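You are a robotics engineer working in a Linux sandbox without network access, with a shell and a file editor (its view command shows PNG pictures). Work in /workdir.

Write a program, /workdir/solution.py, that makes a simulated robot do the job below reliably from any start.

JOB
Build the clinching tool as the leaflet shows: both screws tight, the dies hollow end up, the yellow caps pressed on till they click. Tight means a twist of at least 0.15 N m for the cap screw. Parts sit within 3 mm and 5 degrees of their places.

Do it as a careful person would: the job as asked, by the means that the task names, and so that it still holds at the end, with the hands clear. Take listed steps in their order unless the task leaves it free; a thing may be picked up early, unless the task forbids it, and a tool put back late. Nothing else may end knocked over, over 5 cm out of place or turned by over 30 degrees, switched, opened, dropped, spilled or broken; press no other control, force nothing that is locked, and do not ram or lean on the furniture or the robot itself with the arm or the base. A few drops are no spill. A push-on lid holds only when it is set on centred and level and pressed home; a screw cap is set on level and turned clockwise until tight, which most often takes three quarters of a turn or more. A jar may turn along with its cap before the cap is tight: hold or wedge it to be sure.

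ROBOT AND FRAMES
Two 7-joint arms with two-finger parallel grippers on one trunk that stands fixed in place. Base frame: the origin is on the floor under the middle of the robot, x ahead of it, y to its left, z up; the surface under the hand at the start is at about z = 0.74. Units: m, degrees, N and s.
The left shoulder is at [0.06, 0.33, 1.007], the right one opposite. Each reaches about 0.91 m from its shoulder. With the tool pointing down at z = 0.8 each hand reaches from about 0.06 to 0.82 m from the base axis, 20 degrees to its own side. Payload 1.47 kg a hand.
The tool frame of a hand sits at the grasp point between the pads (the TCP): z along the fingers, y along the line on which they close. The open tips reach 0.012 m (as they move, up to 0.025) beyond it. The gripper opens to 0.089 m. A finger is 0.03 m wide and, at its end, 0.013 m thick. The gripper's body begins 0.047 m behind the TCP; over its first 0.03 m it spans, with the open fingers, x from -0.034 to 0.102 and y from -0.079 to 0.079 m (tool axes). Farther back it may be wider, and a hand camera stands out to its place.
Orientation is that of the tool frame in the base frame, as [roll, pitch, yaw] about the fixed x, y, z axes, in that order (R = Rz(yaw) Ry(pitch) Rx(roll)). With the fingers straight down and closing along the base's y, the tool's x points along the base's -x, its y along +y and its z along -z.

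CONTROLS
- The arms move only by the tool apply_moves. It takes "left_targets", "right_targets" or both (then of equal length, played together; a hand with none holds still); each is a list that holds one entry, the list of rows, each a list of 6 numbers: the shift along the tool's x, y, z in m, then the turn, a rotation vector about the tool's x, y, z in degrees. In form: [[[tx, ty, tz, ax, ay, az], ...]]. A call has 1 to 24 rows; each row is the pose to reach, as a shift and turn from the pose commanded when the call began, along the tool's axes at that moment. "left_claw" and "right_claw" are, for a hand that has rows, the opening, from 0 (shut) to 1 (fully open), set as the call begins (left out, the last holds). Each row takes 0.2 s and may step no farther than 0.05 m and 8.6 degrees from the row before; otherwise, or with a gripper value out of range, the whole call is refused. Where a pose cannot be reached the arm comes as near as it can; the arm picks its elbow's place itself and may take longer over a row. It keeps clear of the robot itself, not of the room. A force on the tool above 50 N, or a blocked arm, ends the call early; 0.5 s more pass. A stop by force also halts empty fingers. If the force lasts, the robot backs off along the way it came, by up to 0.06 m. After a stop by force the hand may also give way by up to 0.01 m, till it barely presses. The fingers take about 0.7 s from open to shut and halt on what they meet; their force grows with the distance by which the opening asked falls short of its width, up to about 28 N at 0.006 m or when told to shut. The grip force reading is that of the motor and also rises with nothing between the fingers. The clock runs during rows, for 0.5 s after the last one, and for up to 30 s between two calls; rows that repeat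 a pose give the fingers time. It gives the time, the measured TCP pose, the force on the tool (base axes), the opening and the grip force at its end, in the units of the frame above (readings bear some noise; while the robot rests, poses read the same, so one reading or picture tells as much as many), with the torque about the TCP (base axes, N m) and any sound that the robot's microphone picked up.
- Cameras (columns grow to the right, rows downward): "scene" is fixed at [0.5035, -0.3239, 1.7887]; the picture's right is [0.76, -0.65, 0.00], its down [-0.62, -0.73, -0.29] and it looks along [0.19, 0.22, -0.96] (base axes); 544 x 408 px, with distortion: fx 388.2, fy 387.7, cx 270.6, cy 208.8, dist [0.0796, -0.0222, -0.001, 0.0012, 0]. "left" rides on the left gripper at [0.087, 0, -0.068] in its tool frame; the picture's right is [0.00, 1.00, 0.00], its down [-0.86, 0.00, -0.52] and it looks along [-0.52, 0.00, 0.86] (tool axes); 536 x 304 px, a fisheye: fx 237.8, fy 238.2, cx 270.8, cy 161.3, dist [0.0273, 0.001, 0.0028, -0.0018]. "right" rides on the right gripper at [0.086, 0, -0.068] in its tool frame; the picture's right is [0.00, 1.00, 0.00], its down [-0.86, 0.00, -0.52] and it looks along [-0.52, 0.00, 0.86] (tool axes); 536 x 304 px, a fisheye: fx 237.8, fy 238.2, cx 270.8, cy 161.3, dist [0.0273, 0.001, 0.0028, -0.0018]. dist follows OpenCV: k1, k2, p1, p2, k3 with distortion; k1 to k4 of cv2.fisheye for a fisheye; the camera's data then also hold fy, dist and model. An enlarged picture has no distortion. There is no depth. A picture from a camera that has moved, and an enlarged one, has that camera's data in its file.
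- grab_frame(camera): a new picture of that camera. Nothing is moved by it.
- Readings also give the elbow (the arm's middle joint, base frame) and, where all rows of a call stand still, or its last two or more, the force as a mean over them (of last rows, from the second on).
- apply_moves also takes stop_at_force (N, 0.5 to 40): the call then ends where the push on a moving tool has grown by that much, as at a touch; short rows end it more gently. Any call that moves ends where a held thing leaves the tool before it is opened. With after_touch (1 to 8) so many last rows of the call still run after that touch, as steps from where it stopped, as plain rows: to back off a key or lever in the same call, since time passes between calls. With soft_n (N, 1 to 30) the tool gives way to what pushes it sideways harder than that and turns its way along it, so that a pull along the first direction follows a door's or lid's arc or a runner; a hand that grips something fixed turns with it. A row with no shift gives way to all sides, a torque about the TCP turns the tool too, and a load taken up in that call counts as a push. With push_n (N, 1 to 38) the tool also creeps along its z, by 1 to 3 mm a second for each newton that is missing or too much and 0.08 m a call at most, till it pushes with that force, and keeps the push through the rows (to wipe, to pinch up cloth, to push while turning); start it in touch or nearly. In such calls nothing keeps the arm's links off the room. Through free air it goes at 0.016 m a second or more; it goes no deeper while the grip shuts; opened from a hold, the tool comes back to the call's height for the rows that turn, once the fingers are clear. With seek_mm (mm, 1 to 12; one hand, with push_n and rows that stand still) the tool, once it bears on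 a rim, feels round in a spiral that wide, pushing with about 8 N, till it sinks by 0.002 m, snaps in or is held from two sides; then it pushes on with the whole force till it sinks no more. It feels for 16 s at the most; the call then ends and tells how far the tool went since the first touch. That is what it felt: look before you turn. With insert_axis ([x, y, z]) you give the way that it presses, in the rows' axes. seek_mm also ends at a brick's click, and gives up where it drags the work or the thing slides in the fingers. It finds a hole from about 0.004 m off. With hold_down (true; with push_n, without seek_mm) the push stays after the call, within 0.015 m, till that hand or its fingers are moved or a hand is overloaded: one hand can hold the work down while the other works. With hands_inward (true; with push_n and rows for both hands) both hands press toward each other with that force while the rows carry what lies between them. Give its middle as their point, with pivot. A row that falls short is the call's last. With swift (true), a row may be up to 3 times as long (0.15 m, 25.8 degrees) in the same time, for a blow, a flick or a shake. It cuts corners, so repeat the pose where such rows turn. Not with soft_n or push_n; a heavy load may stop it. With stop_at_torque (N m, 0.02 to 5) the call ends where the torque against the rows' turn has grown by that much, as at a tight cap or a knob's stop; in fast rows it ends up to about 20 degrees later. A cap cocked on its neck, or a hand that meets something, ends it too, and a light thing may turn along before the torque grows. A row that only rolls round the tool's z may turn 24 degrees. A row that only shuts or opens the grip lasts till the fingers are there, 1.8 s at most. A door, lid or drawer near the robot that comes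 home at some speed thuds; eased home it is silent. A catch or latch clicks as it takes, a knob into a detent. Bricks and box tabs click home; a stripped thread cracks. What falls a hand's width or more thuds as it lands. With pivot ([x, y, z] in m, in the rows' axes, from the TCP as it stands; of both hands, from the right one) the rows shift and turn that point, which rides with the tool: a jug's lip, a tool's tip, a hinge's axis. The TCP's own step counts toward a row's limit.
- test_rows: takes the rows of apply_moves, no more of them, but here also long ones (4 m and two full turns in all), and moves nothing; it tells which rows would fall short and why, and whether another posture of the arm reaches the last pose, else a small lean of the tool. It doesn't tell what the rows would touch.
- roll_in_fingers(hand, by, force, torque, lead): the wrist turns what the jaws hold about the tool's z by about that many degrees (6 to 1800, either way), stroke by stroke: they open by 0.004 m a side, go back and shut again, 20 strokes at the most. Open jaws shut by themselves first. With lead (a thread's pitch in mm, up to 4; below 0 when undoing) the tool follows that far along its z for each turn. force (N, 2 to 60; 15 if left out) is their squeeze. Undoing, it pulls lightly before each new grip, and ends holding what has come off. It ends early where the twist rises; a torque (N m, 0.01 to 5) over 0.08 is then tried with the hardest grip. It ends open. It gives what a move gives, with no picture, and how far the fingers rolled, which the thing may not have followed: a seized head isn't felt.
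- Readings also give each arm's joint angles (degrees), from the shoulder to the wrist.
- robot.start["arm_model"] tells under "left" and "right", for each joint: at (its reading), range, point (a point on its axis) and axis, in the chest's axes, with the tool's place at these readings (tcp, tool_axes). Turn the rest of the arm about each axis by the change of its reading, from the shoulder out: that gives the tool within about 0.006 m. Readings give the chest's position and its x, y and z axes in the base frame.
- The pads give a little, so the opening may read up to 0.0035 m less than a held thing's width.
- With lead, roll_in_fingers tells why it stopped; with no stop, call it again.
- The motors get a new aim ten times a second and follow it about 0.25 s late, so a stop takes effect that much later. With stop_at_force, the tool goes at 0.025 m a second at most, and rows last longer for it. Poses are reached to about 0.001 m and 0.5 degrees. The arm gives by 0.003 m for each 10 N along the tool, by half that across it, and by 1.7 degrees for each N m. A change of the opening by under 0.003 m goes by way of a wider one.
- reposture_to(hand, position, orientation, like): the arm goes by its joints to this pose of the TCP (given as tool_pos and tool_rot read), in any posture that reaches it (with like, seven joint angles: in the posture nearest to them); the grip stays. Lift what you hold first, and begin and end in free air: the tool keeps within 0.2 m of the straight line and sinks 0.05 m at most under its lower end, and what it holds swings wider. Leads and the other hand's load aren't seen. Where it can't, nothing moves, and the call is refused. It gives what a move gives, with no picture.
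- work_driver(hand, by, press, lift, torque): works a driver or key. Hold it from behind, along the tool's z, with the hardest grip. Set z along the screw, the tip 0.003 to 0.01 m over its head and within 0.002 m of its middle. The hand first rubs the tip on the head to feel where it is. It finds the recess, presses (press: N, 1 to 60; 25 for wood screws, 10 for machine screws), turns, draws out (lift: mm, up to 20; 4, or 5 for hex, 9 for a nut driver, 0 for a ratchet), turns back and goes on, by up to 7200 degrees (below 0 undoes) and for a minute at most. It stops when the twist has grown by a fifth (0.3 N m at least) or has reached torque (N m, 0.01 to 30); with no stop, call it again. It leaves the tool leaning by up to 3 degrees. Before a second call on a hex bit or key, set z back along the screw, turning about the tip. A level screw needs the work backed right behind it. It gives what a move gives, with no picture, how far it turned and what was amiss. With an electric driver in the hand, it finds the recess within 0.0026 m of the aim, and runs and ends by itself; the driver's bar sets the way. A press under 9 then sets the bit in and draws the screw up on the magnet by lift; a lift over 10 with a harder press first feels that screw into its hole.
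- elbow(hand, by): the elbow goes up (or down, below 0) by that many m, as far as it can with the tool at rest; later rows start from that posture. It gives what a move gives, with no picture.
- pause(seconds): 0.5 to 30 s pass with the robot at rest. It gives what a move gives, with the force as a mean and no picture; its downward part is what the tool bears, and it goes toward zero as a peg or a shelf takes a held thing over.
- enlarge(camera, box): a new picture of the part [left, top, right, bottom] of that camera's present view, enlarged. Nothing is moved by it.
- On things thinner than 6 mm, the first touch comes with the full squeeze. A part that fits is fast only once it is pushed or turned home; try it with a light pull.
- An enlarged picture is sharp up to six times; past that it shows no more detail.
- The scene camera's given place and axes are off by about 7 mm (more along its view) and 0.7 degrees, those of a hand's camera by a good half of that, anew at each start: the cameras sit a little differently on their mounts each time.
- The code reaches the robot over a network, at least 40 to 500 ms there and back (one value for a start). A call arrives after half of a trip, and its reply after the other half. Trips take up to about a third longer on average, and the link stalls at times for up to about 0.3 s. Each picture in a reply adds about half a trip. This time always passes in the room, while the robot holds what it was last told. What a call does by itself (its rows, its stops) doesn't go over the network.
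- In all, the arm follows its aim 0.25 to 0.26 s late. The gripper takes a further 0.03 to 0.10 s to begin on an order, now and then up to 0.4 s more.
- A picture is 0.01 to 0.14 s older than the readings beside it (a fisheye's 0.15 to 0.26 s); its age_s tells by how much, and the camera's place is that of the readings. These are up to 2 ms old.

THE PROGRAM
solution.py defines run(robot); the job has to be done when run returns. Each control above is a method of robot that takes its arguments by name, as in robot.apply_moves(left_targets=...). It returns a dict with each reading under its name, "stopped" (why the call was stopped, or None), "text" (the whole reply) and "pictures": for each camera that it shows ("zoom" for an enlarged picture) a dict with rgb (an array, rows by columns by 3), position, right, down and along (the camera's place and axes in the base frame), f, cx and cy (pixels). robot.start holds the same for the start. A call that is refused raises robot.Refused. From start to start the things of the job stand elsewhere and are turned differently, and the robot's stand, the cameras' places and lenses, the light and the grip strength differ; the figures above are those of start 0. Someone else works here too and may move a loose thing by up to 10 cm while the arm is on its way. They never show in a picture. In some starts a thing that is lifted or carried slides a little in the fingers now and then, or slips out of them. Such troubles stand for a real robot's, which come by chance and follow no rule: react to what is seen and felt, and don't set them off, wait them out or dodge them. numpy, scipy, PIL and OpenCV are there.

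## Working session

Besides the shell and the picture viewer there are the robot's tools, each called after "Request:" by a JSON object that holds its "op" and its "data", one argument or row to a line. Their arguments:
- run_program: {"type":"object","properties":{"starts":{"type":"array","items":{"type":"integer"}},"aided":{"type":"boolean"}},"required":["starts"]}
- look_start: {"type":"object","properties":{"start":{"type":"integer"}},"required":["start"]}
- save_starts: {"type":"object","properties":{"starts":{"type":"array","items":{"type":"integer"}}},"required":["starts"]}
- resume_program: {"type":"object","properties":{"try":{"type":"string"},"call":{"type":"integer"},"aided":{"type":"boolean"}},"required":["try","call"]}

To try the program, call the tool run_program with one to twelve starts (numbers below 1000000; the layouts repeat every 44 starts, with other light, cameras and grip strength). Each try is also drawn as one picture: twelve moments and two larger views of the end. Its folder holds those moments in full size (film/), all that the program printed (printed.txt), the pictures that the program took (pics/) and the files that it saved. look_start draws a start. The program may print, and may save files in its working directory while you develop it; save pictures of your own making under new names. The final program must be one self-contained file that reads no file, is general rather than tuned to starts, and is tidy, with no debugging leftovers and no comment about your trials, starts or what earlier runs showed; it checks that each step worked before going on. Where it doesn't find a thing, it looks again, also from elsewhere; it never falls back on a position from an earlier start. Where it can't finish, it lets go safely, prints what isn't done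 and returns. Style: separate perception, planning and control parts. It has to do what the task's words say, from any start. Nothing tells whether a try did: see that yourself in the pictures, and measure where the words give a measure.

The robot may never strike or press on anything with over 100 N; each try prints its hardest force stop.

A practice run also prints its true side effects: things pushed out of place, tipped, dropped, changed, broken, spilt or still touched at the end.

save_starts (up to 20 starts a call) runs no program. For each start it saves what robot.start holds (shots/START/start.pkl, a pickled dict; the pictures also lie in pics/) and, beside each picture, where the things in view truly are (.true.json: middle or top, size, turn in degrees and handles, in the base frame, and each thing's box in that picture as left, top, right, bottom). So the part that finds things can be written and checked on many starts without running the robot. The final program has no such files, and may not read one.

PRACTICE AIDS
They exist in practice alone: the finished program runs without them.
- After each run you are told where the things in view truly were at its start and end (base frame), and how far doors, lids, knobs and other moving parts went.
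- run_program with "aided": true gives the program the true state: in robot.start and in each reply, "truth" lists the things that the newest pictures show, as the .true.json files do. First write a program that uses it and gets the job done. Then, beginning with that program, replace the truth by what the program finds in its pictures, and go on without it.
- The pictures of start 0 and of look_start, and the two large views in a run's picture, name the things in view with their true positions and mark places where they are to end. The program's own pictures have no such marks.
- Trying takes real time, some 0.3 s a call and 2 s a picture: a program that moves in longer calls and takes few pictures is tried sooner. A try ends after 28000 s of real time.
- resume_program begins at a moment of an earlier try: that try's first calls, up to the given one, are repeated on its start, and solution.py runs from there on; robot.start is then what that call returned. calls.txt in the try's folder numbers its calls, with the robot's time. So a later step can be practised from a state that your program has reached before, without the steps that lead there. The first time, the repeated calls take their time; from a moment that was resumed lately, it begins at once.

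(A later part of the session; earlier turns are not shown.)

```bash
cd /workdir; cat src/c_*.py
```

```text
# ======================================================================================
# Perception: fits the models' edges to the pictures of the hand cameras
# ======================================================================================

TABLE_TINT = np.array([0.856, 1.0, 0.882], np.float32)      # the bench's green under white light
POSSIBLE, LIKELY, SURE = 0.28, 0.36, 0.64                   # qualities of a fit


def grown(mask, by):
    return cv2.dilate(np.uint8(mask), np.ones((2 * by + 1,) * 2, np.uint8)) > 0


def closed(mask, by):
    return ~grown(~grown(mask, by), by)


class Camera:
    """What has been learnt about one hand's camera."""

    def __init__(self):
        self.mount = frame()        # its true pose, seen from its stated one
        self.balance = None         # gains that take out its colour cast


class View:
    """An enlarged picture, with the pose and opening of the hand that took it."""

    def __init__(self, picture, camera, tool, gap):
        self.camera, self.tool = camera, tool
        self.focal, self.middle = picture["f"], np.array([picture["cx"], picture["cy"]])
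        left, _, right = np.linalg.svd(np.stack([picture[k] for k in ("right", "down", "along")], 1))
        self.stated = frame(mapped(tool, CAMERA_PLACE), left @ right)
        self.fingers = Thing(gripper_in_view(round(gap, 3)), tool)
        self.image = cv2.GaussianBlur(np.asarray(picture["rgb"], np.float32), (0, 0), 0.8)
        self.size = np.array(self.image.shape[1::-1])
        self._fields = {}
        if camera.balance is None:
            camera.balance = TABLE_TINT / self._table_colour()

    @property
    def pose(self):
        return self.stated @ self.camera.mount

    def project(self, points):
        seen = mapped(inverse(self.pose), points)
        return seen[..., :2] / np.maximum(seen[..., 2:], 1e-3) * self.focal + self.middle

    def contains(self, pixels, margin=3):
        return np.all((pixels >= margin) & (pixels < self.size - 1 - margin), -1)

    def at(self, layer, pixels):
        index = np.clip(pixels + 0.5, 0, self.size - 1).astype(np.int32)
        return layer[index[..., 1], index[..., 0]]

    def on_plane(self, pixels, height):
        rays = np.c_[(pixels - self.middle) / self.focal, np.ones(len(pixels))] @ axes(self.pose).T
        return origin(self.pose) + rays * (height - self.pose[2, 3]) / np.minimum(rays[:, 2:], -1e-3)

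    def footprint(self, height):
        """What a coarse grid of pixels shows of a level."""
        return self.on_plane(np.indices((40, 30)).reshape(2, -1).T * self.size / [39, 29], height)

    def _table_colour(self):
        x, y = np.meshgrid(np.arange(0.45, 0.85, 0.01), np.arange(-0.45, 0.45, 0.01))
        pixels = self.project(np.c_[x.ravel(), y.ravel(), np.full(x.size, TABLE_HEIGHT)])
        colours = self.at(self.image, pixels[self.contains(pixels)]) + 1
        green = colours[:, 1] / (colours[:, 0] + colours[:, 2])
        colour = np.median(colours[green > np.median(green)], 0)
        return colour / colour[1]

    @cached_property
    def labels(self):
        """The colour class of every pixel."""
        red, green, blue = cv2.split(np.log(self.image * self.camera.balance + 6))
        warm, cool = red - green, blue - green
        labels = np.full(warm.shape, GREY, np.uint8)
        labels[(warm < -0.065) & (cool < -0.045)] = TABLE
        labels[(warm > 0) & (warm - cool > 0.085)] = BEIGE
        labels[(cool < -0.45) & (warm > -0.15)] = YELLOW
        labels[(cool > 0.18) & (cool - warm > 0.35)] = BLUE
        labels[(warm > 0.6) & (cool > -0.5)] = RED
        return labels

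    @cached_property
    def edges(self):
        """Thin edges: how sure each is, and the cosine and sine of twice its normal's angle."""
        shade = np.sqrt(self.image + 10) * 20
        dx, dy = (cv2.Sobel(shade, cv2.CV_32F, *order, scale=1 / 8) for order in ((1, 0), (0, 1)))
        cosine, sine = np.mean(dx * dx - dy * dy, 2), np.mean(2 * dx * dy, 2)
        power = np.hypot(cosine, sine) + 1e-6
        normal = np.arctan2(sine, cosine) / 2
        rows, columns = np.indices(power.shape, np.float32)
        beside = [cv2.remap(power, columns + s * np.cos(normal), rows + s * np.sin(normal), cv2.INTER_LINEAR)
                  for s in both(1)]
        floor = max(2.0, 5 * np.sqrt(np.median(power)))
        sure = np.where((power > np.maximum(*beside)) & (power > floor ** 2 / 4), power / (power + floor ** 2), 0)
        return np.dstack([sure, sure * cosine / power, sure * sine / power]).astype(np.float32)

    def field(self, blur):
        """The edges' directions, smeared so that a near miss still scores."""
        if blur not in self._fields:
            self._fields[blur] = cv2.GaussianBlur(self.edges[..., 1:], (0, 0), blur) * np.float32(2.3 * blur)
        return self._fields[blur]

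    def silhouette(self, things, grow=0, above=0.0):
        """The pixels covered by those solids of some things that reach above a height."""
        mask = np.zeros(self.image.shape[:2], np.uint8)
        for thing in things:
            for hull in (mapped(thing.pose, solid.hull) for solid in thing.kind.shape.solids):
                if hull[:, 2].max() > above:
                    corners = np.clip(self.project(hull), -20000, 20000)
                    cv2.fillConvexPoly(mask, cv2.convexHull(np.round(corners).astype(np.int32)), 1)
        return grown(mask, grow)

    def drawing(self, things, grow):
        """The pixels near the visible edges of some things."""
        mask = np.zeros(self.image.shape[:2], np.uint8)
        for thing in things:
            points, pixels, normals = self.outline(thing, [])
            dash = 0.6 * thing.kind.shape.spacing * self.focal / np.linalg.norm(points - origin(self.pose), axis=1, keepdims=True)
            along = dash * normals[:, ::-1] * [-1, 1]
            cv2.polylines(mask, np.round(np.stack([pixels - along, pixels + along], 1)).astype(np.int32), False, 1)
        return grown(mask, grow)

    def beyond(self, outline):
        """The pixels that look past the bench."""
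        pixels = np.indices(self.size[::-1] // 4)[::-1].reshape(2, -1).T * 4
        coarse = inside(outline, self.on_plane(pixels, TABLE_HEIGHT)).reshape(self.size[::-1] // 4) < 0.005
        return cv2.resize(np.uint8(coarse), self.size.tolist()) > 0

    def sees(self, points, things):
        """Which points are in the picture and hidden neither by the things nor by the fingers."""
        seen = self.contains(self.project(points))
        eye, middle = origin(self.pose), points.mean(0)
        spread = np.linalg.norm(points - middle, axis=1).max()
        for thing in [self.fingers, *things]:
            along = np.clip((thing.centre - middle) @ (eye - middle) / np.sum((eye - middle) ** 2), 0, 1)
            if np.linalg.norm(thing.centre - middle - along * (eye - middle)) < thing.kind.shape.radius + spread:
                back = inverse(thing.pose)
                seen[seen] = ~thing.kind.shape.hides(mapped(back, points[seen]), mapped(back, eye))
        return seen

    def outline(self, thing, others):
        """The visible edge points of a thing, their pixels, and the edges' normals there."""
        eye = mapped(inverse(thing.pose), origin(self.pose))
        points, directions, facing = thing.kind.shape.outline(eye[None])
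        points, directions = mapped(thing.pose, points[0]), directions @ axes(thing.pose).T
        keep = facing[0] & (np.abs(angle(directions, points - origin(self.pose)) - 90) < 75)
        if keep.any():
            keep[keep] = self.sees(points[keep], [thing, *others])
        pixels = self.project(points[keep])
        along = unit(self.project(points[keep] + 1e-4 * directions[keep]) - pixels)
        return points[keep], pixels, along[:, ::-1] * [-1, 1]

    def nearest_edges(self, pixels, normals, reach):
        """How far along each normal the likeliest edge lies, and how sure that edge is."""
        steps = np.arange(-reach - 1, reach + 1.1, 0.5)
        lines = pixels[:, None] + steps[:, None] * normals[:, None]
        along = normals[:, None, ::-1] * [-1, 1]
        profile = sum(cv2.remap(self.image, (lines + k * along).astype(np.float32), None, cv2.INTER_LINEAR,
                                borderMode=cv2.BORDER_REPLICATE) for k in (-1.5, 0, 1.5)) / 3
        slope = np.linalg.norm(profile[:, 2:] - profile[:, :-2], axis=2)
        before, here, after, steps = slope[:, :-2], slope[:, 1:-1], slope[:, 2:], steps[2:-2]
        merit = ((here >= before) & (here > after)) * np.sqrt(here) * np.exp(-0.5 * (steps / (0.8 * reach)) ** 2)
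        best = np.arange(len(pixels)), merit.argmax(1)
        bend = np.minimum(before[best] - 2 * here[best] + after[best], -1e-6)
        offsets = steps[best[1]] + np.clip(0.25 * (before[best] - after[best]) / bend, -0.5, 0.5)
        return offsets, (merit[best] > 0) * here[best] ** 2 / (here[best] ** 2 + 3.5 ** 2)


def rough_scores(kind, poses, views, blur, samples=60):
    """How well each of many poses matches the pictures' edges, with nothing taken as hidden."""
    every = max(1, (len(kind.shape.creases) + len(kind.shape.flanks)) // samples) | 1
    total, count = np.zeros(len(poses)), np.zeros(len(poses))
    centres = mapped(poses, kind.shape.centre)
    for view in views:
        margin = -0.5 * kind.shape.radius * view.focal / np.linalg.norm(centres.mean(0) - origin(view.pose))
        within = np.flatnonzero(view.contains(view.project(centres), margin))
        for chunk in np.array_split(within, len(within) // 1000 + 1):
            local = inverse(view.pose) @ poses[chunk]
            points, directions, facing = kind.shape.outline(origin(inverse(local)), every)
            points, directions = mapped(local, points), directions @ axes(local).swapaxes(1, 2)
            flat = points[..., :2] / np.maximum(points[..., 2:], 1e-3)
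            dx, dy = np.moveaxis(directions[..., :2] - flat * directions[..., 2:], -1, 0)
            pixels = flat * view.focal + view.middle
            facing &= view.contains(pixels)
            cosine, sine = np.moveaxis(view.at(view.field(blur), pixels), -1, 0)
            agree = (cosine * (dy * dy - dx * dx) - sine * 2 * dx * dy) / (dx * dx + dy * dy + 0.02)
            total[chunk] += np.sum(np.minimum(agree, 1) * facing, 1)
            count[chunk] += facing.sum(1)
    return total / (count + 0.2 * samples)


def climb(thing, views, spread, count, blurs):
    """Moves a thing to the best of random nearby poses, in ever smaller steps."""
    chance = np.random.default_rng(0)
    for step, blur in enumerate(blurs):
        twists = chance.normal(size=(count, 6)) * spread * 0.6 ** step
        twists[0] = 0
        poses = twisted(thing.pose, twists, thing.centre)
        thing.pose = poses[np.argmax(rough_scores(thing.kind, poses, views, blur, 100))]


def refine(thing, views, others, spread, reaches, about=None):
    """Fits a thing's pose to the edges. It is expected within the spread (three shifts and three turns, along
    the axes of a frame and about its origin) of where it was. Returns the information that the edges hold on it."""
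    about = frame(thing.centre) if about is None else about
    weight = np.kron(np.eye(2), axes(about)) / np.asarray(spread)
    # One more unknown for each picture: with its bevels, a loose part may look a little larger or smaller.
    prior = block_diag(weight @ weight.T, np.eye(len(views)) / (0.001 if thing.kind.holds else 1e-7) ** 2)
    moved, information = np.zeros(len(prior)), np.zeros_like(prior)
    for reach in reaches:
        slopes, offsets, sure, pivot = [], [], [], origin(about) + moved[:3]
        for view, own in zip(views, np.eye(len(views))):
            points, pixels, normals = view.outline(thing, others)
            if len(points):
                seen = mapped(inverse(view.pose), points)
                pull = np.c_[normals, -np.sum(normals * seen[:, :2], 1) / seen[:, 2]] * view.focal / seen[:, 2:]
                pull = pull @ axes(view.pose).T
                growth = np.sum(pull * (points - thing.centre), 1) / thing.kind.shape.radius
                slopes.append(np.c_[pull, np.radians(np.cross(points - pivot, pull)), np.outer(growth, own)])
                for found, values in zip((offsets, sure), view.nearest_edges(pixels, normals, reach)):
                    found.append(values)
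        if not slopes:
            break
        slopes, offsets, sure = map(np.concatenate, (slopes, offsets, sure))
        step = np.zeros(len(prior))
        for scale in np.array([3, 2, 1, 1, 1]) * max(0.35, reach / 6):
            trust = sure / (1 + ((offsets - slopes @ step) / scale) ** 2)
            information = slopes.T @ (slopes * trust[:, None])
            step = np.linalg.solve(information + prior, slopes.T @ (trust * offsets) - prior @ moved)
        thing.pose = twisted(thing.pose, step[:6], pivot)
        moved[:6] += step[:6]
    return information[:6, :6]


def support(thing, views, others):
    """From 0 to 1, how well the pictures bear a thing out; and the share of its edges that they show."""
    shape, found, tinted = thing.kind.shape, [], []
    for view in views:
        points, pixels, normals = view.outline(thing, others)
        if len(points):
            slack = max(1.0, 0.0004 * view.focal / np.linalg.norm(thing.centre - origin(view.pose)))
            doubled = np.stack([normals[:, 0] ** 2 - normals[:, 1] ** 2, 2 * normals[:, 0] * normals[:, 1]], 1)
            near = view.at(view.edges, pixels[:, None] + np.linspace(-slack, slack, 5)[:, None] * normals[:, None])
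            agree = np.sum(near[..., 1:] * doubled[:, None], -1)
            found.extend(np.max(np.where(agree > 0.6 * near[..., 0], near[..., 0], 0), 1))
            skin = mapped(thing.pose, shape.skin[:, 0])
            skin = skin[angle(shape.skin[:, 1] @ axes(thing.pose).T, origin(view.pose) - skin) < 70]
            labels = view.at(view.labels, view.project(skin[view.sees(skin, [thing, *others])]))
            # Bare steel mirrors the bench.
            tinted.extend(np.isin(labels, thing.kind.colours) + 0.4 * (labels == TABLE) * (GREY in thing.kind.colours))
    shown = len(found) / len(shape.creases)
    if shown < 0.12 or not tinted:
        return 0.0, 0.0
    return float(np.mean(found) * min(1, np.mean(tinted) / 0.55)), shown


def quality(thing, views, others):
    return support(thing, views, others)[0]


def possibility(thing, others):
    """1 for a pose in the open, down to 0 for one that is sunk in the bench or in other things."""
    skin = mapped(thing.pose, thing.kind.shape.skin[:, 0])
    sunk = skin[:, 2] < TABLE_HEIGHT - 0.002
    for other in others:
        if np.linalg.norm(other.centre - thing.centre) < other.kind.shape.radius + thing.kind.shape.radius:
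            sunk |= other.kind.shape.encloses(mapped(inverse(other.pose), skin), 0.0015)
    return np.clip(1.1 - 4 * sunk.mean(), 0, 1)


def evidence(thing, views, others):
    """Like the quality, but of two fits that are borne out the one that explains more edges has more."""
< truncated lines 275-292 >
...else."""
    strange = []
    for view in views:
        width = int(0.012 * view.focal / np.linalg.norm(thing.centre - origin(view.pose)))
        halo = view.silhouette([thing], width + 2) & ~view.silhouette([thing, view.fingers, *others], 2 + width // 4)
        strange.extend(view.labels[halo] != TABLE)
    return 1 - max(np.sum(strange) / (len(strange) + 50) - 0.12, 0) / 0.6


def table_outline(views):
    """The corners of the bench top, in the plan."""
    x, y = np.meshgrid(np.arange(0.1, 1.4, 0.01), np.arange(-1, 1, 0.01))
    grid = np.dstack([x, y, np.full(x.shape, TABLE_HEIGHT)])
    green = np.zeros(x.shape, np.uint8)
    for view in views:
        pixels = view.project(grid)
        solid = cv2.morphologyEx(np.uint8(view.labels == TABLE), cv2.MORPH_OPEN, np.ones((7, 7), np.uint8))
        green |= view.at(solid, pixels) & view.contains(pixels)
    _, patches, sizes, _ = cv2.connectedComponentsWithStats(green)
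    largest = 1 + np.argmax(sizes[1:, cv2.CC_STAT_AREA])
    return cv2.convexHull(cv2.boxPoints(cv2.minAreaRect(grid[patches == largest, :2].astype(np.float32))))[:, 0].astype(float)


def inside(outline, points):
    """How far within a convex outline the points lie, in the plan."""
    inward = unit(np.roll(outline, -1, 0) - outline)[:, ::-1] * [-1, 1]
    return np.min(points[..., :2] @ inward.T - np.sum(outline * inward, 1), -1)


def resting(kind, roll, yaws, level):
    """Poses of a thing that lies on a level surface, with its middle over the frame's origin."""
    poses = turn("z", yaws) @ turn("x", roll)
    lift = level - mapped(turn("x", roll), kind.shape.hull)[:, 2].min()
    return shifted(poses, lift * UP - mapped(poses, kind.shape.centre) * [1, 1, 0])


class Clues:
    """The pixels that may show one more thing of a kind, on a level or at any height.
    Those behind which it may hide, and those beyond the bench, say nothing."""

    def __init__(self, kind, views, known, outline, level=np.inf):
        self.views, self.layers = views, []
        self.doubt = 0.1 if level < np.inf else 0.6         # counts like so many pictures against
        for view in views:
            plain = [thing for thing in known if thing.kind.deck and view.contains(view.project(thing.centre), -400)]
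            alike = view.silhouette([thing for thing in plain if thing.kind.colours[0] in kind.colours], 3)
            hidden = view.silhouette(plain, 3, level + 0.005) | view.silhouette([view.fingers, *set(known) - set(plain)], 3)
            likely = np.isin(view.labels, kind.colours) & ~alike
            strange = grown(view.edges[..., 0] > 0.7, 1) & ~view.drawing(plain, 3)
            if GREY in kind.colours:
                likely |= strange
            if kind.holds:      # in front of what has its colour, only edges give it away
                width = int(kind.holds[0].width / 2 * view.focal / (view.pose[2, 3] - TABLE_HEIGHT))
                likely |= alike & closed(strange, width)
                hidden |= view.beyond(outline)
            self.layers.append(np.where(hidden, np.nan, closed(likely, 2)).astype(np.float32))

    def agreement(self, spots, offsets):
        """For each spot and each set of offsets from it, the share of those points that the clues bear out."""
        votes, voters = np.zeros((2, len(spots), offsets.shape[-3]))
        for view, layer in zip(self.views, self.layers):
            within = view.contains(view.project(spots), -20)
            pixels = view.project(spots[within, None, None] + (offsets if offsets.ndim == 3 else offsets[within]))
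            vote = np.where(view.contains(pixels), view.at(layer, pixels), np.nan)
            votes[within] += np.nansum(vote, -1)
            voters[within] += np.isfinite(vote).sum(-1)
        return votes / (voters + self.doubt * offsets.shape[-2])

    def spots(self, height, pitch, where, least):
        """The points of a level grid on which most of the pictures agree."""
        spots = np.concatenate([view.on_plane(np.argwhere(layer == 1)[:, ::-1], height)
                                for view, layer in zip(self.views, self.layers)])
        cells = np.unique(np.round(spots[:, :2] / pitch) @ [1, 1j])
        spots = np.c_[cells.real * pitch, cells.imag * pitch, np.full(len(cells), height)]
        spots = spots[where(spots)]
        return spots[self.agreement(spots, np.zeros((1, 1, 3)))[:, 0] > least]


def guesses_at_rest(kind, clues, where, level):
    """Sets of poses at rest on a surface, at which the top of a thing of a kind would cover the clues."""
    shape = kind.shape
    pitch = np.clip(shape.radius / 22, 0.002, 0.014)
    for roll in kind.rolls:
        span = 360 if roll % 180 else kind.period or 1
        stances = resting(kind, roll, np.arange(0, span, np.degrees(2 * pitch / shape.radius)), level)
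        sky = axes(stances[0]).T @ UP
        tops = shape.skin[(shape.skin[:, 1] @ sky > 0.5) & ~shape.hides(shape.skin[:, 0], 1000 * sky), 0]
        tops = mapped(stances, tops[np.linspace(0, len(tops) - 1, 13).astype(int)])
        anchors = tops[:, np.argmin(np.linalg.norm(tops[0, :, :2], axis=1))]
        spots = clues.spots(anchors[0, 2], pitch, where, 0.6)
        spots = spots[::len(spots) * len(stances) // 150000 + 1]
        hull = mapped(stances[0], shape.hull)
        compass = mapped(turn("z", np.arange(0, 360, 45)), [1, 0, 0])
        beside = compass * (np.max(hull @ compass.T, 0)[:, None] + 0.012) + hull[:, 2].mean() * UP
        cover = clues.agreement(spots, tops - anchors[:, None]).ravel()
        margin = clues.agreement(spots, mapped(stances @ inverse(stances[0]), beside) - anchors[:, None]).ravel()
        best = np.argsort(0.5 * margin - cover)[:4000]
        spot, stance = np.divmod(best[cover[best] > 0.45], len(stances))
        if len(spot):
            yield shifted(stances[stance], spots[spot] - anchors[stance])


def guesses_anyhow(kind, clues, where):
    """Sets of poses of any slant and height at which a thing of a kind would fill the clues, bred from random ones."""
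    shape, chance = kind.shape, np.random.default_rng(0)
    pitch = np.clip(shape.radius / 10, 0.003, 0.008)
    spots = np.concatenate([clues.spots(TABLE_HEIGHT + rise, pitch, where, 0.63) for rise in np.arange(0.005, 0.125, pitch)])
    if not len(spots):
        return
    skin = shape.skin[chance.choice(len(shape.skin), 24, replace=False)]
    body, halo = skin[:, 0] - 0.002 * skin[:, 1], skin[:, 0] + 0.01 * skin[:, 1]
    poses = frame(chance.choice(spots, 15000), Rotation.random(15000, chance).as_matrix()) @ frame(-chance.choice(body, 15000))
    for spread in 1, 0.6, 0.35, 0.2:
        centres = mapped(poses, shape.centre)
        samples = np.stack([mapped(poses, body), mapped(poses, halo)], 1)
        merit = clues.agreement(centres, samples - centres[:, None, None]) @ [1, -0.5]
        merit -= 100 * np.maximum(TABLE_HEIGHT - samples[:, 0, :, 2].min(1), 0)
        best = np.argsort(-merit)[:2000]
        merit = merit[best] + rough_scores(kind, poses[best], clues.views, 5)
        parents = poses[best[peaks(merit, mapped(poses[best], shape.hull[[0, -1]]).reshape(-1, 6), spread * shape.radius / 4, 60)]]
        poses = np.repeat(parents, 100, 0)
        twists = chance.normal(size=(len(poses), 6)) * spread * np.repeat([0.002 + shape.radius / 12, 12], 3)
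        centres = mapped(poses, shape.centre)
        poses = shifted(frame(axes=rotation(twists[:, 3:]) @ axes(poses)) @ frame(-shape.centre), centres + twists[:, :3])
    yield poses


def peaks(scores, places, apart, count):
    """The indices of the best scores whose places are some way apart."""
    scores, chosen = scores.copy(), []
    while len(chosen) < count and scores.max() > -np.inf:
        chosen.append(np.argmax(scores))
        scores[np.linalg.norm(places - places[chosen[-1]], axis=1) < apart] = -np.inf
    return chosen


def rested(thing, level):
    """The pose nearest to a thing's own in which it lies still on a level surface."""
    up, rolls = axes(thing.pose).T @ UP, np.radians(thing.kind.rolls)
    side = unit(up * [not thing.kind.period, 1, 0] + [0, 1e-6, 0])
    ups = np.outer(np.sin(rolls), side) + np.outer(np.cos(rolls), UP)
    pose = twisted(thing.pose, np.r_[0, 0, 0, swing(axes(thing.pose) @ ups[np.argmax(ups @ up)], UP)], thing.centre)
    return shifted(pose, (level - mapped(pose, thing.kind.shape.hull)[:, 2].min()) * UP)


def end_for_end(thing):
    return Thing(thing.kind, thing.pose @ frame(2 * thing.kind.shape.centre) @ turn("x", 180))


def faced(thing, views, others):
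    """A die or a cap, or the same end for end if the pictures of its ends show the hollow in the other one."""
    def net(thing):
        score, shown = support(thing, views, others)
        return (score - 0.45) * shown

    views = [view for view in views if abs(z_axis(thing.pose) @ unit(origin(view.pose) - thing.centre)) > 0.55]
    return end_for_end(thing) if thing.kind in (DIE, CAP) and net(end_for_end(thing)) > net(thing) + 0.04 else thing


def slide(thing, views, others, level):
    """A copy of a thing, laid on a surface and fitted there."""
    thing = Thing(thing.kind, rested(thing, level))
    reach = max(0.002, thing.kind.shape.radius / 30)
    climb(thing, views, [reach, reach, 0, 0, 0, np.degrees(reach / thing.kind.shape.radius)], 120, (5, 3, 1.5))
    refine(thing, views, others, [0.005, 0.005, 1e-5, 0.001, 0.001, 10], (3, 2, 2))
    return faced(thing, views, others)


def loosen(thing, views, others):
    """A copy of a thing, fitted with its height and its slant left free."""
    radius, results = thing.kind.shape.radius, []
    sway = min(10, np.degrees(0.012 / radius))
    for reach, blurs in (0.4, (1.5, 1.5, 1.5)), (1, (5, 5, 3, 3, 1.5)):
        free = Thing(thing.kind, thing.pose)
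        climb(free, views, reach * np.array([0.002, 0.002, 0.001 + radius / 20, sway, sway, 3]), 300, blurs)
        refine(free, views, others, [0.005, 0.005, 0.003, sway, sway, 10], (3, 2, 2))
        results.append((evidence(free, views, others), free))
    return faced(ranked(results)[0][1], views, others)


def settle(thing, views, others, level):
    """The best fit near a rough pose: at rest on the surface, the other way round, or leaning on something."""
    merit = partial(evidence, views=views, others=others)
    best = slide(thing, views, others, level)
    if thing.kind in (SCREW, PILLAR):
        best = max(best, slide(end_for_end(best), views, others, level), key=merit)
    if thing.kind.holds and len(views) > 1:
        free = loosen(thing if merit(thing) > 0.8 * merit(best) else best, views, others)
        if merit(free) > 1.1 * merit(best):
            return free
    return best


def showing(views, thing):
    near = [view for view in views if view.contains(view.project(thing.centre), -40)]
    return near[::len(near) // 7 + 1]


def rated(thing, views, known):
    """How credible a thing is that has just been found, and the thing."""
    near = showing(views, thing)
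    score, shown = support(thing, near, known)
    if thing.kind.holds:
        score *= min(1, shown / 0.5) * isolation(thing, near, known) * possibility(thing, known)
    return score, thing


def shortlist(kind, guesses, views, count):
    """The things, some from each set of poses, that match the edges best."""
    rough = []
    for poses in guesses:
        scores = rough_scores(kind, poses, views, 3 if kind.shape.radius > 0.04 else 1.5)
        rough += [(scores[best], Thing(kind, poses[best]))
                  for best in peaks(scores, mapped(poses, kind.shape.centre), 0.25 * kind.shape.radius, count)]
    rough = ranked(rough)[:count + 2 * len(kind.rolls)]
    return [thing for score, thing in rough if score > max(0.05, 0.4 * rough[0][0])]


def search_at_rest(kind, views, known, outline, where, level):
    """The most credible thing of a kind on a level surface, rated."""
    views = [view for view in views if where(view.footprint(level)).any()]
    if not views:
        return 0.0, None
    guesses = guesses_at_rest(kind, Clues(kind, views, known, outline, level), where, level)
    rough = ranked(rated(slide(thing, showing(views, thing), known, level), views, known)
                   for thing in shortlist(kind, guesses, views, 4))
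    results = [(0.0, None)]
    for _, thing in rough[:4]:
        if results[-1][0] < SURE:
            results.append(rated(settle(thing, showing(views, thing), known, level), views, known))
    return ranked(results)[0]


def search_anyhow(kind, views, known, outline, where):
    """The most credible thing of a kind that leans on others or is stuck in them, rated."""
    rough = shortlist(kind, guesses_anyhow(kind, Clues(kind, views, known, outline), where), views, 6)
    if kind in (SCREW, PILLAR):
        rough += [end_for_end(thing) for thing in rough[:3]]
    return ranked([(0.0, None)] + [rated(loosen(thing, showing(views, thing), known), views, known) for thing in rough])[0]


def ranked(scored):
    return sorted(scored, key=lambda entry: -entry[0])


def calibrate(base, views, others, passes):
    """Finds the base's pose and how each camera truly sits, from views of the base from several places."""
    cameras = list(dict.fromkeys(view.camera for view in views))
    prior = np.diag(np.r_[0.02, 0.02, 0.00002, 0.01, 0.01, 5, np.tile([0.004] * 3 + [0.4] * 3, len(cameras))] ** -2.0)
    for reaches in passes:
        mounts = [np.r_[origin(camera.mount), rotation_vector(axes(camera.mount))] for camera in cameras]
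        normal, target = prior.copy(), -prior @ np.concatenate([np.zeros(6), *mounts])
        for view in views:
            seen = Thing(BASE, base.pose)
            information = refine(seen, [view], others, [0.01, 0.01, 0.01, 1.5, 1.5, 3], reaches)
            if quality(seen, [view], others) < 0.45:
                continue
            offset = np.r_[seen.centre - base.centre, rotation_vector(axes(seen.pose) @ axes(base.pose).T)]
            # A camera that sits otherwise than assumed shows the base moved the opposite way.
            lever = np.radians(np.cross(np.eye(3), base.centre - origin(view.pose))).T
            mounting = np.block([[np.eye(3), lever], [np.zeros((3, 3)), np.eye(3)]]) @ np.kron(np.eye(2), axes(view.pose))
            design = np.zeros((6, len(prior)))
            column = 6 + 6 * cameras.index(view.camera)
            design[:, :6], design[:, column:column + 6] = np.eye(6), -mounting
            jitter = mounting @ np.diag(np.repeat([0.00015, 0.02], 3) ** 2) @ mounting.T
            weight = information @ np.linalg.inv(np.eye(6) + jitter @ information)
            normal += design.T @ weight @ design
            target += design.T @ weight @ offset
        step = np.linalg.solve(normal, target)
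        base.pose = twisted(base.pose, step[:6], base.centre)
        for camera, change in zip(cameras, step[6:].reshape(-1, 6)):
            camera.mount = camera.mount @ frame(change[:3], rotation(change[3:]))
```

```bash
cd /workdir; sed -n 272,296p src/c_*.py; cat src/d_*.py
```

```text
def evidence(thing, views, others):
    """Like the quality, but of two fits that are borne out the one that explains more edges has more."""
    score, shown = support(thing, views, others)
    return score * shown ** 0.25 * possibility(thing, others)


def refit(thing, views, others, seeds, spread, about=None):
    """The best of the fits from several poses, of which the first is the likeliest, and its quality."""
    results = []
    for pose in seeds:
        seen = Thing(thing.kind, pose)
        refine(seen, views, others, spread, (10, 6, 3, 2), about)
        results.append((quality(seen, views, others) + 0.04 * (not results), seen))
        if results[0][0] > SURE + 0.1:
            break
    return ranked(results)[0]


def isolation(thing, views, others):
    """1 for a thing with nothing but the bench and known things round it, less if it is part of something else."""
    strange = []
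    for view in views:
        width = int(0.012 * view.focal / np.linalg.norm(thing.centre - origin(view.pose)))
        halo = view.silhouette([thing], width + 2) & ~view.silhouette([thing, view.fingers, *others], 2 + width // 4)
class Bench:
    """What is known of the things on the bench."""

    def __init__(self, outline):
        self.outline, self.things = outline, []
        self.vacancy = None         # the seat that is being filled, as the thing that belongs there

    def all(self, kind):
        return [thing for thing in self.things if thing.kind is kind]

    def others(self, *things):
        return [thing for thing in self.things if thing not in things]

    def covers(self, spots):
        return inside(self.outline, spots) > 0.005

    def surfaces(self):
        """The levels on which things can lie, each with a test of which spots it covers."""
        yield TABLE_HEIGHT, self.covers
        for thing in self.things:
            deck = thing.kind.deck
            if deck and deck.half[2] > 0.004 and tilt(thing.pose) < 3:
                back = inverse(thing.pose @ deck.pose)
                yield (mapped(thing.pose, deck.hull)[:, 2].max(),
                       lambda spots, back=back, half=deck.half: np.all(abs(mapped(back, spots))[..., :2] < half[:2], -1))

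    def candidates(self, kind, views, hint):
        """Things of a kind that the pictures may show, rated; the plainer explanations first."""
        if self.vacancy and self.vacancy.kind is kind and (seen := self.find_on_seat(kind, self.vacancy.pose, views)):
            yield quality(seen, views, self.things) - 0.15, seen
        for level, where in self.surfaces():
            yield search_at_rest(kind, views, self.things, self.outline, where, level)
            if not kind.holds:
                return
        if hint:
            score, thing = rated(loosen(hint, views, self.things), views, self.things)
            yield 0.9 * score, thing
        score, thing = search_anyhow(kind, views, self.things, self.outline, self.covers)
        yield 0.85 * score, thing

    def discover(self, kind, views, hint=None):
        """Looks in the pictures for one more thing of a kind, and notes it."""
        best, found = LIKELY, None
        for score, thing in self.candidates(kind, views, hint):
            if score > best:
                best, found = score, thing
            if best > SURE:
                break
        if found:
            found.doubtful = best < SURE or tilt(found.pose) > 60 or support(found, showing(views, found), self.things)[1] < 1.5
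            self.things.append(found)
        return found

    def complete(self, views, kinds=KINDS):
        """Looks in the pictures for all that is missing."""
        for kind in kinds:
            while len(self.all(kind)) < kind.count and self.discover(kind, views):
                pass

    def level_under(self, thing):
        foot = thing.hull[:, 2].min()
        return max([TABLE_HEIGHT] + [level for level, where in self.surfaces() if level < foot + 0.005 and where(thing.centre)])

    def track(self, thing, views):
        """Fits a thing anew where it was. False if the pictures say that it is not there."""
        others, level = self.others(thing), self.level_under(thing)
        if rows_needed(thing.pose, rested(thing, level), 0.0035, 0.5) < 1:
            score, seen = refit(thing, views, others, [rested(thing, level)], [0.003, 0.003, 1e-5, 0.001, 0.001, 5])
        else:
            score, seen = refit(thing, views, others, [thing.pose], [0.001, 0.001, 0.0005, 1, 1, 2])
        if score < SURE:
            afresh = settle(thing, views, others, level)
            if quality(afresh, views, others) > score + 0.05:
                score, seen = quality(afresh, views, others), afresh
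        if score > POSSIBLE:
            thing.pose = faced(seen, views, others).pose
        return score > POSSIBLE

    def find_on_seat(self, kind, seat, views, *ignored):
        """The thing of a kind that is on a seat or stuck over it, if the pictures show one."""
        others, along = self.others(*ignored), 0.003 if kind is BLOCK else 0.0003
        seeds = [shifted(seat, rise * UP) for rise in (0, -0.003, 0.003, 0.006, 0.01, 0.015)]
        score, seen = refit(Thing(kind, seat), views, others, seeds, [along, 0.0003, 0.004, 0.3, 0.3, 1], seat)
        return faced(seen, views, others) if score > LIKELY else None

    def question(self, views):
        """Marks the loose things that the pictures contradict."""
        for thing in self.things:
            score, shown = support(thing, views, self.others(thing))
            thing.doubtful |= thing.loose and shown > 0.5 and score < LIKELY


def fit_in_hand(thing, view, others):
    """Finds where a held thing sits in the fingers, between which it may have slid down or turned."""
    across, down = view.tool[:3, 1], way_in(view.tool)
    pads = frame(mapped(view.tool, 0.018 * UP), np.stack([np.cross(across, down), across, down], 1))
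    slips = [frame((0, 0, slid)) for slid in (0, 0.003, -0.003, 0.006, 0.01, 0.015)]
    slips += [frame((aside, 0, 0)) for aside in (0.003, -0.003, 0.006, -0.006, 0.01, -0.01)]
    slips += [turn("y", pitch) for pitch in (5, -5, 12, -12, 25, -25)]
    seeds = pads @ np.array(slips) @ inverse(pads) @ thing.pose
    score, seen = refit(thing, [view], others, seeds, [0.0004, 0.0003, 0.003, 0.3, 2, 0.5], pads)
    if score > POSSIBLE:
        thing.pose = seen.pose
    return score
```

```bash
cd /workdir; cat src/e_*.py
```

```text
# ======================================================================================
# Planning: where a hand can go, how it takes hold of a thing, and from where it looks
# ======================================================================================

JAW_PLAY = 0.006            # between an open pad and the thing
HEADROOM = 0.02
MOST_LEAN, MOST_SPIN = 56, 140


class Relief:
    """The heights of the bench and its things on a grid. What is above it can be lowered straight to there."""

    CELL, CORNER, SIZE = 0.002, np.array([0.0, -1.0]), np.array([700, 1000])

    def __init__(self, things):
        self.things = things
        self.height = np.full(self.SIZE, TABLE_HEIGHT, np.float32)
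        self._widened = {}
        for thing in things:
            low, high = self._cells(thing.hull.min(0) - self.CELL), self._cells(thing.hull.max(0) + self.CELL) + 1
            window = self.height[low[0]:high[0], low[1]:high[1]]
            plan = (np.indices(window.shape).reshape(2, -1).T + low) * self.CELL + self.CORNER
            back = inverse(thing.pose)
            floor, sky = mapped(back, np.c_[plan, np.zeros(len(plan))]), mapped(back, thing.centre + 1000 * UP)
            for solid in thing.kind.shape.solids:
                enter, leave = solid.crossing(floor, sky, -0.0002)
                np.maximum(window, np.where(leave > enter, leave * (1000 + thing.centre[2]), 0).reshape(window.shape), out=window)

    def _cells(self, points):
        return np.clip((points[..., :2] - self.CORNER) / self.CELL + 0.5, 0, self.SIZE - 1).astype(np.int32)

    def lift(self, points, margin):
        """By how much each set of points must rise to clear all that is within a margin beside it."""
        if margin not in self._widened:
            size = 2 * round(margin / self.CELL) + 1
            self._widened[margin] = cv2.dilate(self.height, cv2.getStructuringElement(cv2.MORPH_ELLIPSE, (size, size)))
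        cells = self._cells(points)
        return np.max(self._widened[margin][cells[..., 0], cells[..., 1]] - points[..., 2], -1)

    def free_radius(self, spots):
        cells = self._cells(spots)
        distance = cv2.distanceTransform(np.uint8(self.height < TABLE_HEIGHT + 0.001), cv2.DIST_L2, 5)
        return distance[cells[..., 0], cells[..., 1]] * self.CELL


@lru_cache(maxsize=None)
def probes(width):
    """Points on a gripper that is open for a width: on its pads, on its knuckles and on the rest."""
    gap = min(width + 2 * JAW_PLAY, FULL_GAP)
    boxes = gripper(gap)
    pads = np.concatenate([box.creases(0.004)[:, 0] for box in boxes[:2]])
    pads = pads[pads[:, 2] > fingertip(gap) - 0.025] + (fingertip(width) - fingertip(gap)) * UP
    knuckles, body = (np.concatenate([part(spacing)[:, 0] for box in group for part in (box.creases, box.skin)])
                      for group, spacing in ((boxes[:4], 0.012), (boxes[4:], 0.024)))
    return pads, knuckles[knuckles[:, 2] < fingertip(gap) - 0.02], body


class Reach:
    """What one arm can reach with its elbow up."""

    def __init__(self, shoulder):
        self.shoulder = shoulder
        self.refused = []           # poses of the tool that the robot said it would fall short of

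    def wrist(self, tools):
        """Where the wrist joint is, and how far the hand is spun from pointing its camera outward."""
        along = z_axis(tools)
        back = origin(tools) - 0.247 * along
        outward = unit((back - self.shoulder) * [1, 1, 0])
        outward = unit(outward - along * np.sum(outward * along, -1, keepdims=True))
        return back - 0.076 * outward, heading(np.einsum("...i,...ij->...j", outward, axes(tools)))

    def strain(self, tools, rise=0.0):
        """How awkward poses are, also when raised somewhat; infinite where they are out of reach."""
        wrist, spin = self.wrist(tools)
        lean = angle(z_axis(tools), -UP)
        spans = np.stack([np.linalg.norm(wrist + up * UP - self.shoulder, axis=-1) for up in (0, rise)])
        near, far = spans.min(0), spans.max(0)
        cost = (lean / 30) ** 2 + 0.4 * (spin / 100) ** 2 + (np.maximum(far - 0.59, 0) + np.maximum(0.2 - near, 0)) / 0.04
        possible = (lean < MOST_LEAN) & (abs(spin) < MOST_SPIN) & (near > 0.115) & (far < 0.634)
        for pose in self.refused:
            alike = np.einsum("...ij,ij->...", axes(tools), axes(pose)) > 1 + 2 * np.cos(np.radians(25))
            possible &= ~alike | (np.linalg.norm(origin(tools) - origin(pose), axis=-1) > 0.1)
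        return np.where(possible, cost, np.inf)

    def bulk(self, tools, width):
        """Points on the gripper's body and under the wrist."""
        housing = np.concatenate([0.055 * circle(0.055, 0.025) - 0.03 * UP, 0.03 * circle(0.03, 0.025) - 0.06 * UP])
        return np.concatenate([mapped(tools, probes(width)[2]), self.wrist(tools)[0][..., None, :] + housing], -2)

    def course(self, start, end):
        """Poses on an arc round the shoulder, a row apart, that keep the hand's spin within its range."""
        def polar(tool):
            offset = origin(tool) - self.shoulder
            local = axes(turn("z", -heading(offset)) @ tool)
            lean = swing(-UP, local[:, 2])
            return np.r_[heading(offset), np.hypot(*offset[:2]), tool[2, 3], heading(rotation(-lean) @ local[:, 0]), lean]

        def poses(count):
            values = np.linspace(polar(start), polar(end), count + 1)
            local = frame(values[:, 1:3] @ [[1, 0, 0], [0, 0, 1]], rotation(values[:, 4:])) @ turn("z", values[:, 3])
            return shifted(turn("z", values[:, 0]) @ local @ turn("x", 180), self.shoulder * [1, 1, 0])

        fine = poses(40)
        return poses(max(1, int(np.ceil(40 * rows_needed(fine[:-1], fine[1:]).max()))))

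    def flight(self, relief, start, end, width, load=None):
        """A course that keeps above everything. The load is a cloud of points in the tool's axes."""
        poses = self.course(start, end)
        points = [self.bulk(poses, width)] + [mapped(poses, part) for part in (*probes(width)[:2], load) if part is not None]
        points = np.concatenate(points, 1)
        lifts = relief.lift(points, 0.026)
        for thing in relief.things:
            if thing.loose:     # it may have been moved since it was seen
                near = np.linalg.norm((points - thing.centre)[..., :2], axis=-1) < 0.1 + thing.kind.shape.radius / 2
                lifts = np.maximum(lifts, np.max(np.where(near, thing.hull[:, 2].max() - points[..., 2] - 0.01, -1), 1))
        needed = poses[:, 2, 3] + np.maximum(lifts + HEADROOM, 0)
        poses[:, 2, 3] = np.minimum(np.maximum.accumulate(needed), np.maximum.accumulate(needed[::-1])[::-1])
        return np.concatenate([poses, end[None]])


def rows_needed(start, end, stride=0.042, sweep=7.6):
    turned = np.linalg.norm(rotation_vector(axes(inverse(start) @ end)), axis=-1)
    return np.maximum(np.linalg.norm(origin(end) - origin(start), axis=-1) / stride, turned / sweep)


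SIGHT = unit(np.array([-0.37, 0.0, 0.93]))      # the middle of the camera's view past the open fingers


def viewpoints(reach, relief, start, point, distance, direction=-UP, spin=None):
    """Poses for a look at a point, roughly along a direction, with their costs; the best first."""
    spins, tilts, ranges = (a.ravel() for a in np.meshgrid(np.arange(-120, 121, 20), np.arange(-40, 56, 8), [1, 1.2, 1.45]))
    tools = turn("z", heading(point - reach.shoulder) + spins) @ turn("x", 180) @ turn("y", tilts)
    sight = axes(tools) @ SIGHT
    tools = shifted(tools, point - distance * ranges[:, None] * sight - axes(tools) @ CAMERA_PLACE)
    points = np.concatenate([reach.bulk(tools, FULL_GAP), mapped(tools, probes(FULL_GAP)[0])], 1)
    cost = 0.5 * reach.strain(tools) + angle(sight, direction) / 12 + 4 * (ranges - 1)
    cost += rows_needed(start, tools) / 25 if spin is None else abs(spins - spin) / 25
    cost[relief.lift(points, 0.026) > -HEADROOM] = np.inf
    return [(cost[i], tools[i]) for i in np.argsort(cost) if np.isfinite(cost[i])]


@dataclass
class Grasps:
    """Ways to hold a kind of thing, one per row."""
    tools: np.ndarray           # the tool's pose in the thing's axes
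    widths: np.ndarray
    bearings: np.ndarray        # how long a stretch of it lies well within the pads
    levers: np.ndarray          # from the middle of that stretch to the centre of gravity, in the tool's axes

    def __getitem__(self, index):
        return Grasps(self.tools[index], self.widths[index], self.bearings[index], self.levers[index])


@lru_cache(maxsize=None)
def grasps_of(kind):
    found = []
    cloud = kind.shape.cloud[::len(kind.shape.cloud) // 500 + 1].astype(np.float32)
    for hold in kind.holds:
        tip, length = fingertip(hold.width), hold.top - hold.bottom
        heights = hold.bottom + length * ticks(length, max(0.004, length / 7))
        pitch, height, across, depth = (a.ravel() for a in np.meshgrid(
            np.arange(-170, 181, 10), heights, [-0.011, -0.005, 0, 0.005, 0.011], [0.003, 0.006, 0.0095]))
        tools = frame(np.outer(height, UP)) @ turn("y", pitch) @ turn("x", 180) @ frame(np.c_[-across, 0 * across, depth - tip])
        line = mapped(inverse(tools), np.outer(hold.bottom + length * ticks(length, 0.001), UP))
        within = np.minimum(PAD_WIDTH / 2 - abs(line[..., 0]), PAD_LENGTH / 2 - abs(line[..., 2] - tip + PAD_LENGTH / 2))
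        share = np.clip(within / 0.004, 0, 1)
        bearings = share.mean(1) * length * (2 if hold.flat else 1)
        middles = np.sum(share[..., None] * line, 1) / share.sum(1, keepdims=True)
        for base in hold.frames:
            back = inverse(base @ tools)
            x, y, z = np.moveaxis(mapped(back.astype(np.float32), cloud), -1, 0)
            fouled = ((abs(y) > hold.width / 2 + 0.001) & (abs(x) < PAD_WIDTH / 2 + 0.003) & (z < tip + 0.003)) | (z < -0.038)
            keep = ~fouled.any(1) & (bearings > 0.0024)
            levers = mapped(back, kind.balance * UP) - middles
            found.append([(base @ tools)[keep], np.full(keep.sum(), hold.width), bearings[keep], levers[keep]])
    return Grasps(*map(np.concatenate, zip(*found)))


def twins(kind, pose):
    """The poses in which a thing looks the same and that differ for a hand."""
    if kind.period:
        return pose @ turn("z", np.arange(0, 360, kind.period))
    if abs(z_axis(pose)[2]) > 0.9:
        return pose @ turn("z", np.arange(0, 360, 30))
    return pose @ turn("z", heading(axes(pose).T @ UP) + np.array([0, 180]))


def grasp_costs(reach, relief, kind, grasps, poses, rise, slack=0.0):
    """The cost of each grasp (rows) on a thing in each of some poses (columns); infinite where it won't do."""
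    tools = poses @ grasps.tools[:, None]
    cost = reach.strain(tools, rise)
    torque = kind.weight * abs(np.einsum("gi,gpi->gp", np.cross(grasps.levers, [0, 1, 0]), tools[..., 2, :3]))
    cost += (torque / (6 * grasps.bearings[:, None])) ** 2 + 2 * tools[..., 2, 1] ** 2
    for width in np.unique(grasps.widths):
        pads, knuckles, _ = probes(width)
        live = np.nonzero(np.isfinite(cost) & (grasps.widths == width)[:, None])
        lift = relief.lift(mapped(tools[live].astype(np.float32), pads.astype(np.float32)), 0.002)
        cost[live] += np.where(lift < slack - 0.0012, 400 * np.maximum(lift + 0.004, 0), np.inf)
        live = np.nonzero(np.isfinite(cost) & (grasps.widths == width)[:, None])
        for chunk in zip(*(np.array_split(index, len(index) // 1000 + 1) for index in live)):
            placed = tools[chunk].astype(np.float32)
            fingers, bulk = mapped(placed, knuckles.astype(np.float32)), reach.bulk(placed, width)
            tight = np.maximum(relief.lift(fingers, 0.004), relief.lift(bulk, 0.012)) > slack - 0.004
            close = np.maximum(relief.lift(fingers, 0.012), relief.lift(bulk, 0.026)) > -0.01
            cost[chunk] += np.where(tight, np.inf, 1.0 * close)
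    return cost


def holding_costs(grasps):
    """Firm grasps with the thing on the tool's axis cost least."""
    return 0.012 / np.minimum(grasps.bearings, 0.03) + 25 * abs(origin(inverse(grasps.tools))[:, 0] * z_axis(grasps.tools)[:, 2] ** 8)


def staging_poses(reaches, relief, outline, thing):
    """Poses on free spots of the bench in which a thing may be set down."""
    x, y = np.meshgrid(np.arange(0.25, 0.9, 0.02), np.arange(-0.7, 0.7, 0.02))
    spots = np.c_[x.ravel(), y.ravel(), np.zeros(x.size)]
    room = np.minimum(relief.free_radius(spots), inside(outline, spots) - 0.02) - thing.kind.shape.radius
    spots, room = spots[room > 0.015], room[room > 0.015]
    if not len(spots):
        return
    distances = np.stack([np.linalg.norm((spots - reach.shoulder)[:, :2], axis=1) for reach in reaches])
    stretch = (np.maximum(abs(distances - 0.5) - 0.08, 0) / 0.07) ** 2
    crowding = 40 * np.maximum(0.1 - room, 0)
    errand = 2 * np.linalg.norm((spots - thing.centre)[:, :2], axis=1)
    for index in sorted({np.argmin(crowding + stretch.sum(0)), *np.argmin(crowding + errand + stretch, 1)}):
        for roll in thing.kind.stages:
            yaws = np.arange(0, 360 if roll else thing.kind.period or 1, 45)
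            yield from shifted(resting(thing.kind, roll, yaws, TABLE_HEIGHT), spots[index])


@dataclass
class Move:
    """A pick and a place by one arm."""
    cost: float
    arm: int = 0
    grasp: Grasps = None
    pick: np.ndarray = None     # the tool's pose
    goal: np.ndarray = None     # the thing's pose at the end
    seated: bool = False        # the goal is its seat, not a stop on the way


def plan_move(reaches, bench, thing, seat=None, slack=0.0):
    """The next move that takes a thing toward a seat or, without one, out of the way."""
    kind, grasps, relief = thing.kind, grasps_of(thing.kind), Relief(bench.others(thing))

    def end(pose, slack=0.0):
        poses = twins(kind, pose)
        costs = np.stack([grasp_costs(reach, relief, kind, grasps, poses, 0.06, slack) for reach in reaches])
        return costs.min(2), poses[costs.argmin(2)]

    def cheapest(first, last, seated):
        costs = first[0] + last[0] + holding_costs(grasps)
        best = np.unravel_index(costs.argmin(), costs.shape)
        grasp = grasps[best[1]]
        return Move(costs[best], best[0], grasp, first[1][best] @ grasp.tools, last[1][best], seated)

    here, there = end(thing.pose), None if seat is None else end(seat, slack)
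    moves = [cheapest(here, there, True) if there else Move(np.inf)]
    if moves[0].cost > 6 and np.isfinite(here[0]).any():
        for pose in staging_poses(reaches, relief, bench.outline, thing):
            stage = end(pose)
            onward = cheapest(stage, there, True).cost if there else tilt(pose) / 30
            if tilt(pose) < tilt(thing.pose) - 20:
                onward = min(onward, 30 + tilt(pose))
            moves.append(cheapest(here, stage, False))
            moves[-1].cost += onward + 3
    return min(moves, key=lambda move: move.cost)


def plan_setting_down(reach, bench, thing, grasp):
    """Poses in which a thing that is held can be set down, the best first."""
    relief = Relief(bench.others(thing))
    poses = [twin for pose in staging_poses([reach], relief, bench.outline, thing) for twin in twins(thing.kind, pose)]
    costs = grasp_costs(reach, relief, thing.kind, grasp, np.reshape(poses, (-1, 4, 4)), 0.06)[0]
    return [poses[i] for i in np.argsort(costs) if np.isfinite(costs[i])]


STROKE_STEP = 20


def stroke_costs(reach, relief, grasps, head, least=4):
    """The key's poses round a screw head, clockwise, and the costs (grasp, first pose, length) of strokes."""
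    poses = frame(head) @ turn("z", -np.arange(0, 360, STROKE_STEP))
    single = grasp_costs(reach, relief, KEY, grasps, poses, 0.03)
    worst = np.maximum.accumulate(np.stack([np.roll(single, -k, 1) for k in range(13)], -1), -1)
    worst[..., :least] = np.inf
    return poses, worst - 0.15 * np.arange(13)


def plan_key(reaches, bench, key, heads):
    """The arm and the grip on the key's handle with which it can be turned in each of the heads."""
    grasps, relief = grasps_of(KEY), Relief(bench.others(key))
    grasps, poses = grasps[grasps.widths == KEY.holds[0].width], twins(KEY, key.pose)
    costs = np.stack([grasp_costs(reach, relief, KEY, grasps, poses, 0.07) + holding_costs(grasps)[:, None]
                      + sum(stroke_costs(reach, relief, grasps, head)[1].min((1, 2)) for head in heads)[:, None]
                      for reach in reaches])
    arm, grasp, twin = np.unravel_index(costs.argmin(), costs.shape)
    return Move(costs.min(), arm, grasps[grasp], poses[twin] @ grasps.tools[grasp], poses[twin], True)


def aligned(thing, goal):
    """The goal, for a round thing spun so that it takes the least turning to get there."""
    if thing.kind.period:
        return goal
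    return frame(origin(goal), rotation(swing(z_axis(thing.pose), z_axis(goal))) @ axes(thing.pose))


def aligned_twin(thing, goal):
    """Of a goal and its twin, the one that is turned most like the thing."""
    return min(twins(thing.kind, goal), key=lambda twin: angle(twin[:3, 0], thing.pose[:3, 0]))


def way_in(tool):
    """The direction in which an open hand comes down on a thing: downward, but along the pads."""
    return unit(tool[:3, 1] * tool[2, 1] - UP)


def stand_off(tool, grasp, relief, headroom=0.025):
    """The pose over a grasp at which the open pads are above the thing and all that is near them."""
    rise = max(relief.lift(mapped(tool, probes(grasp.widths)[0]), 0.014), 0.03) + headroom
    return shifted(tool, -rise * way_in(tool))


def jaw_gap(grasp):
    return grasp.widths + 2 * JAW_PLAY
```

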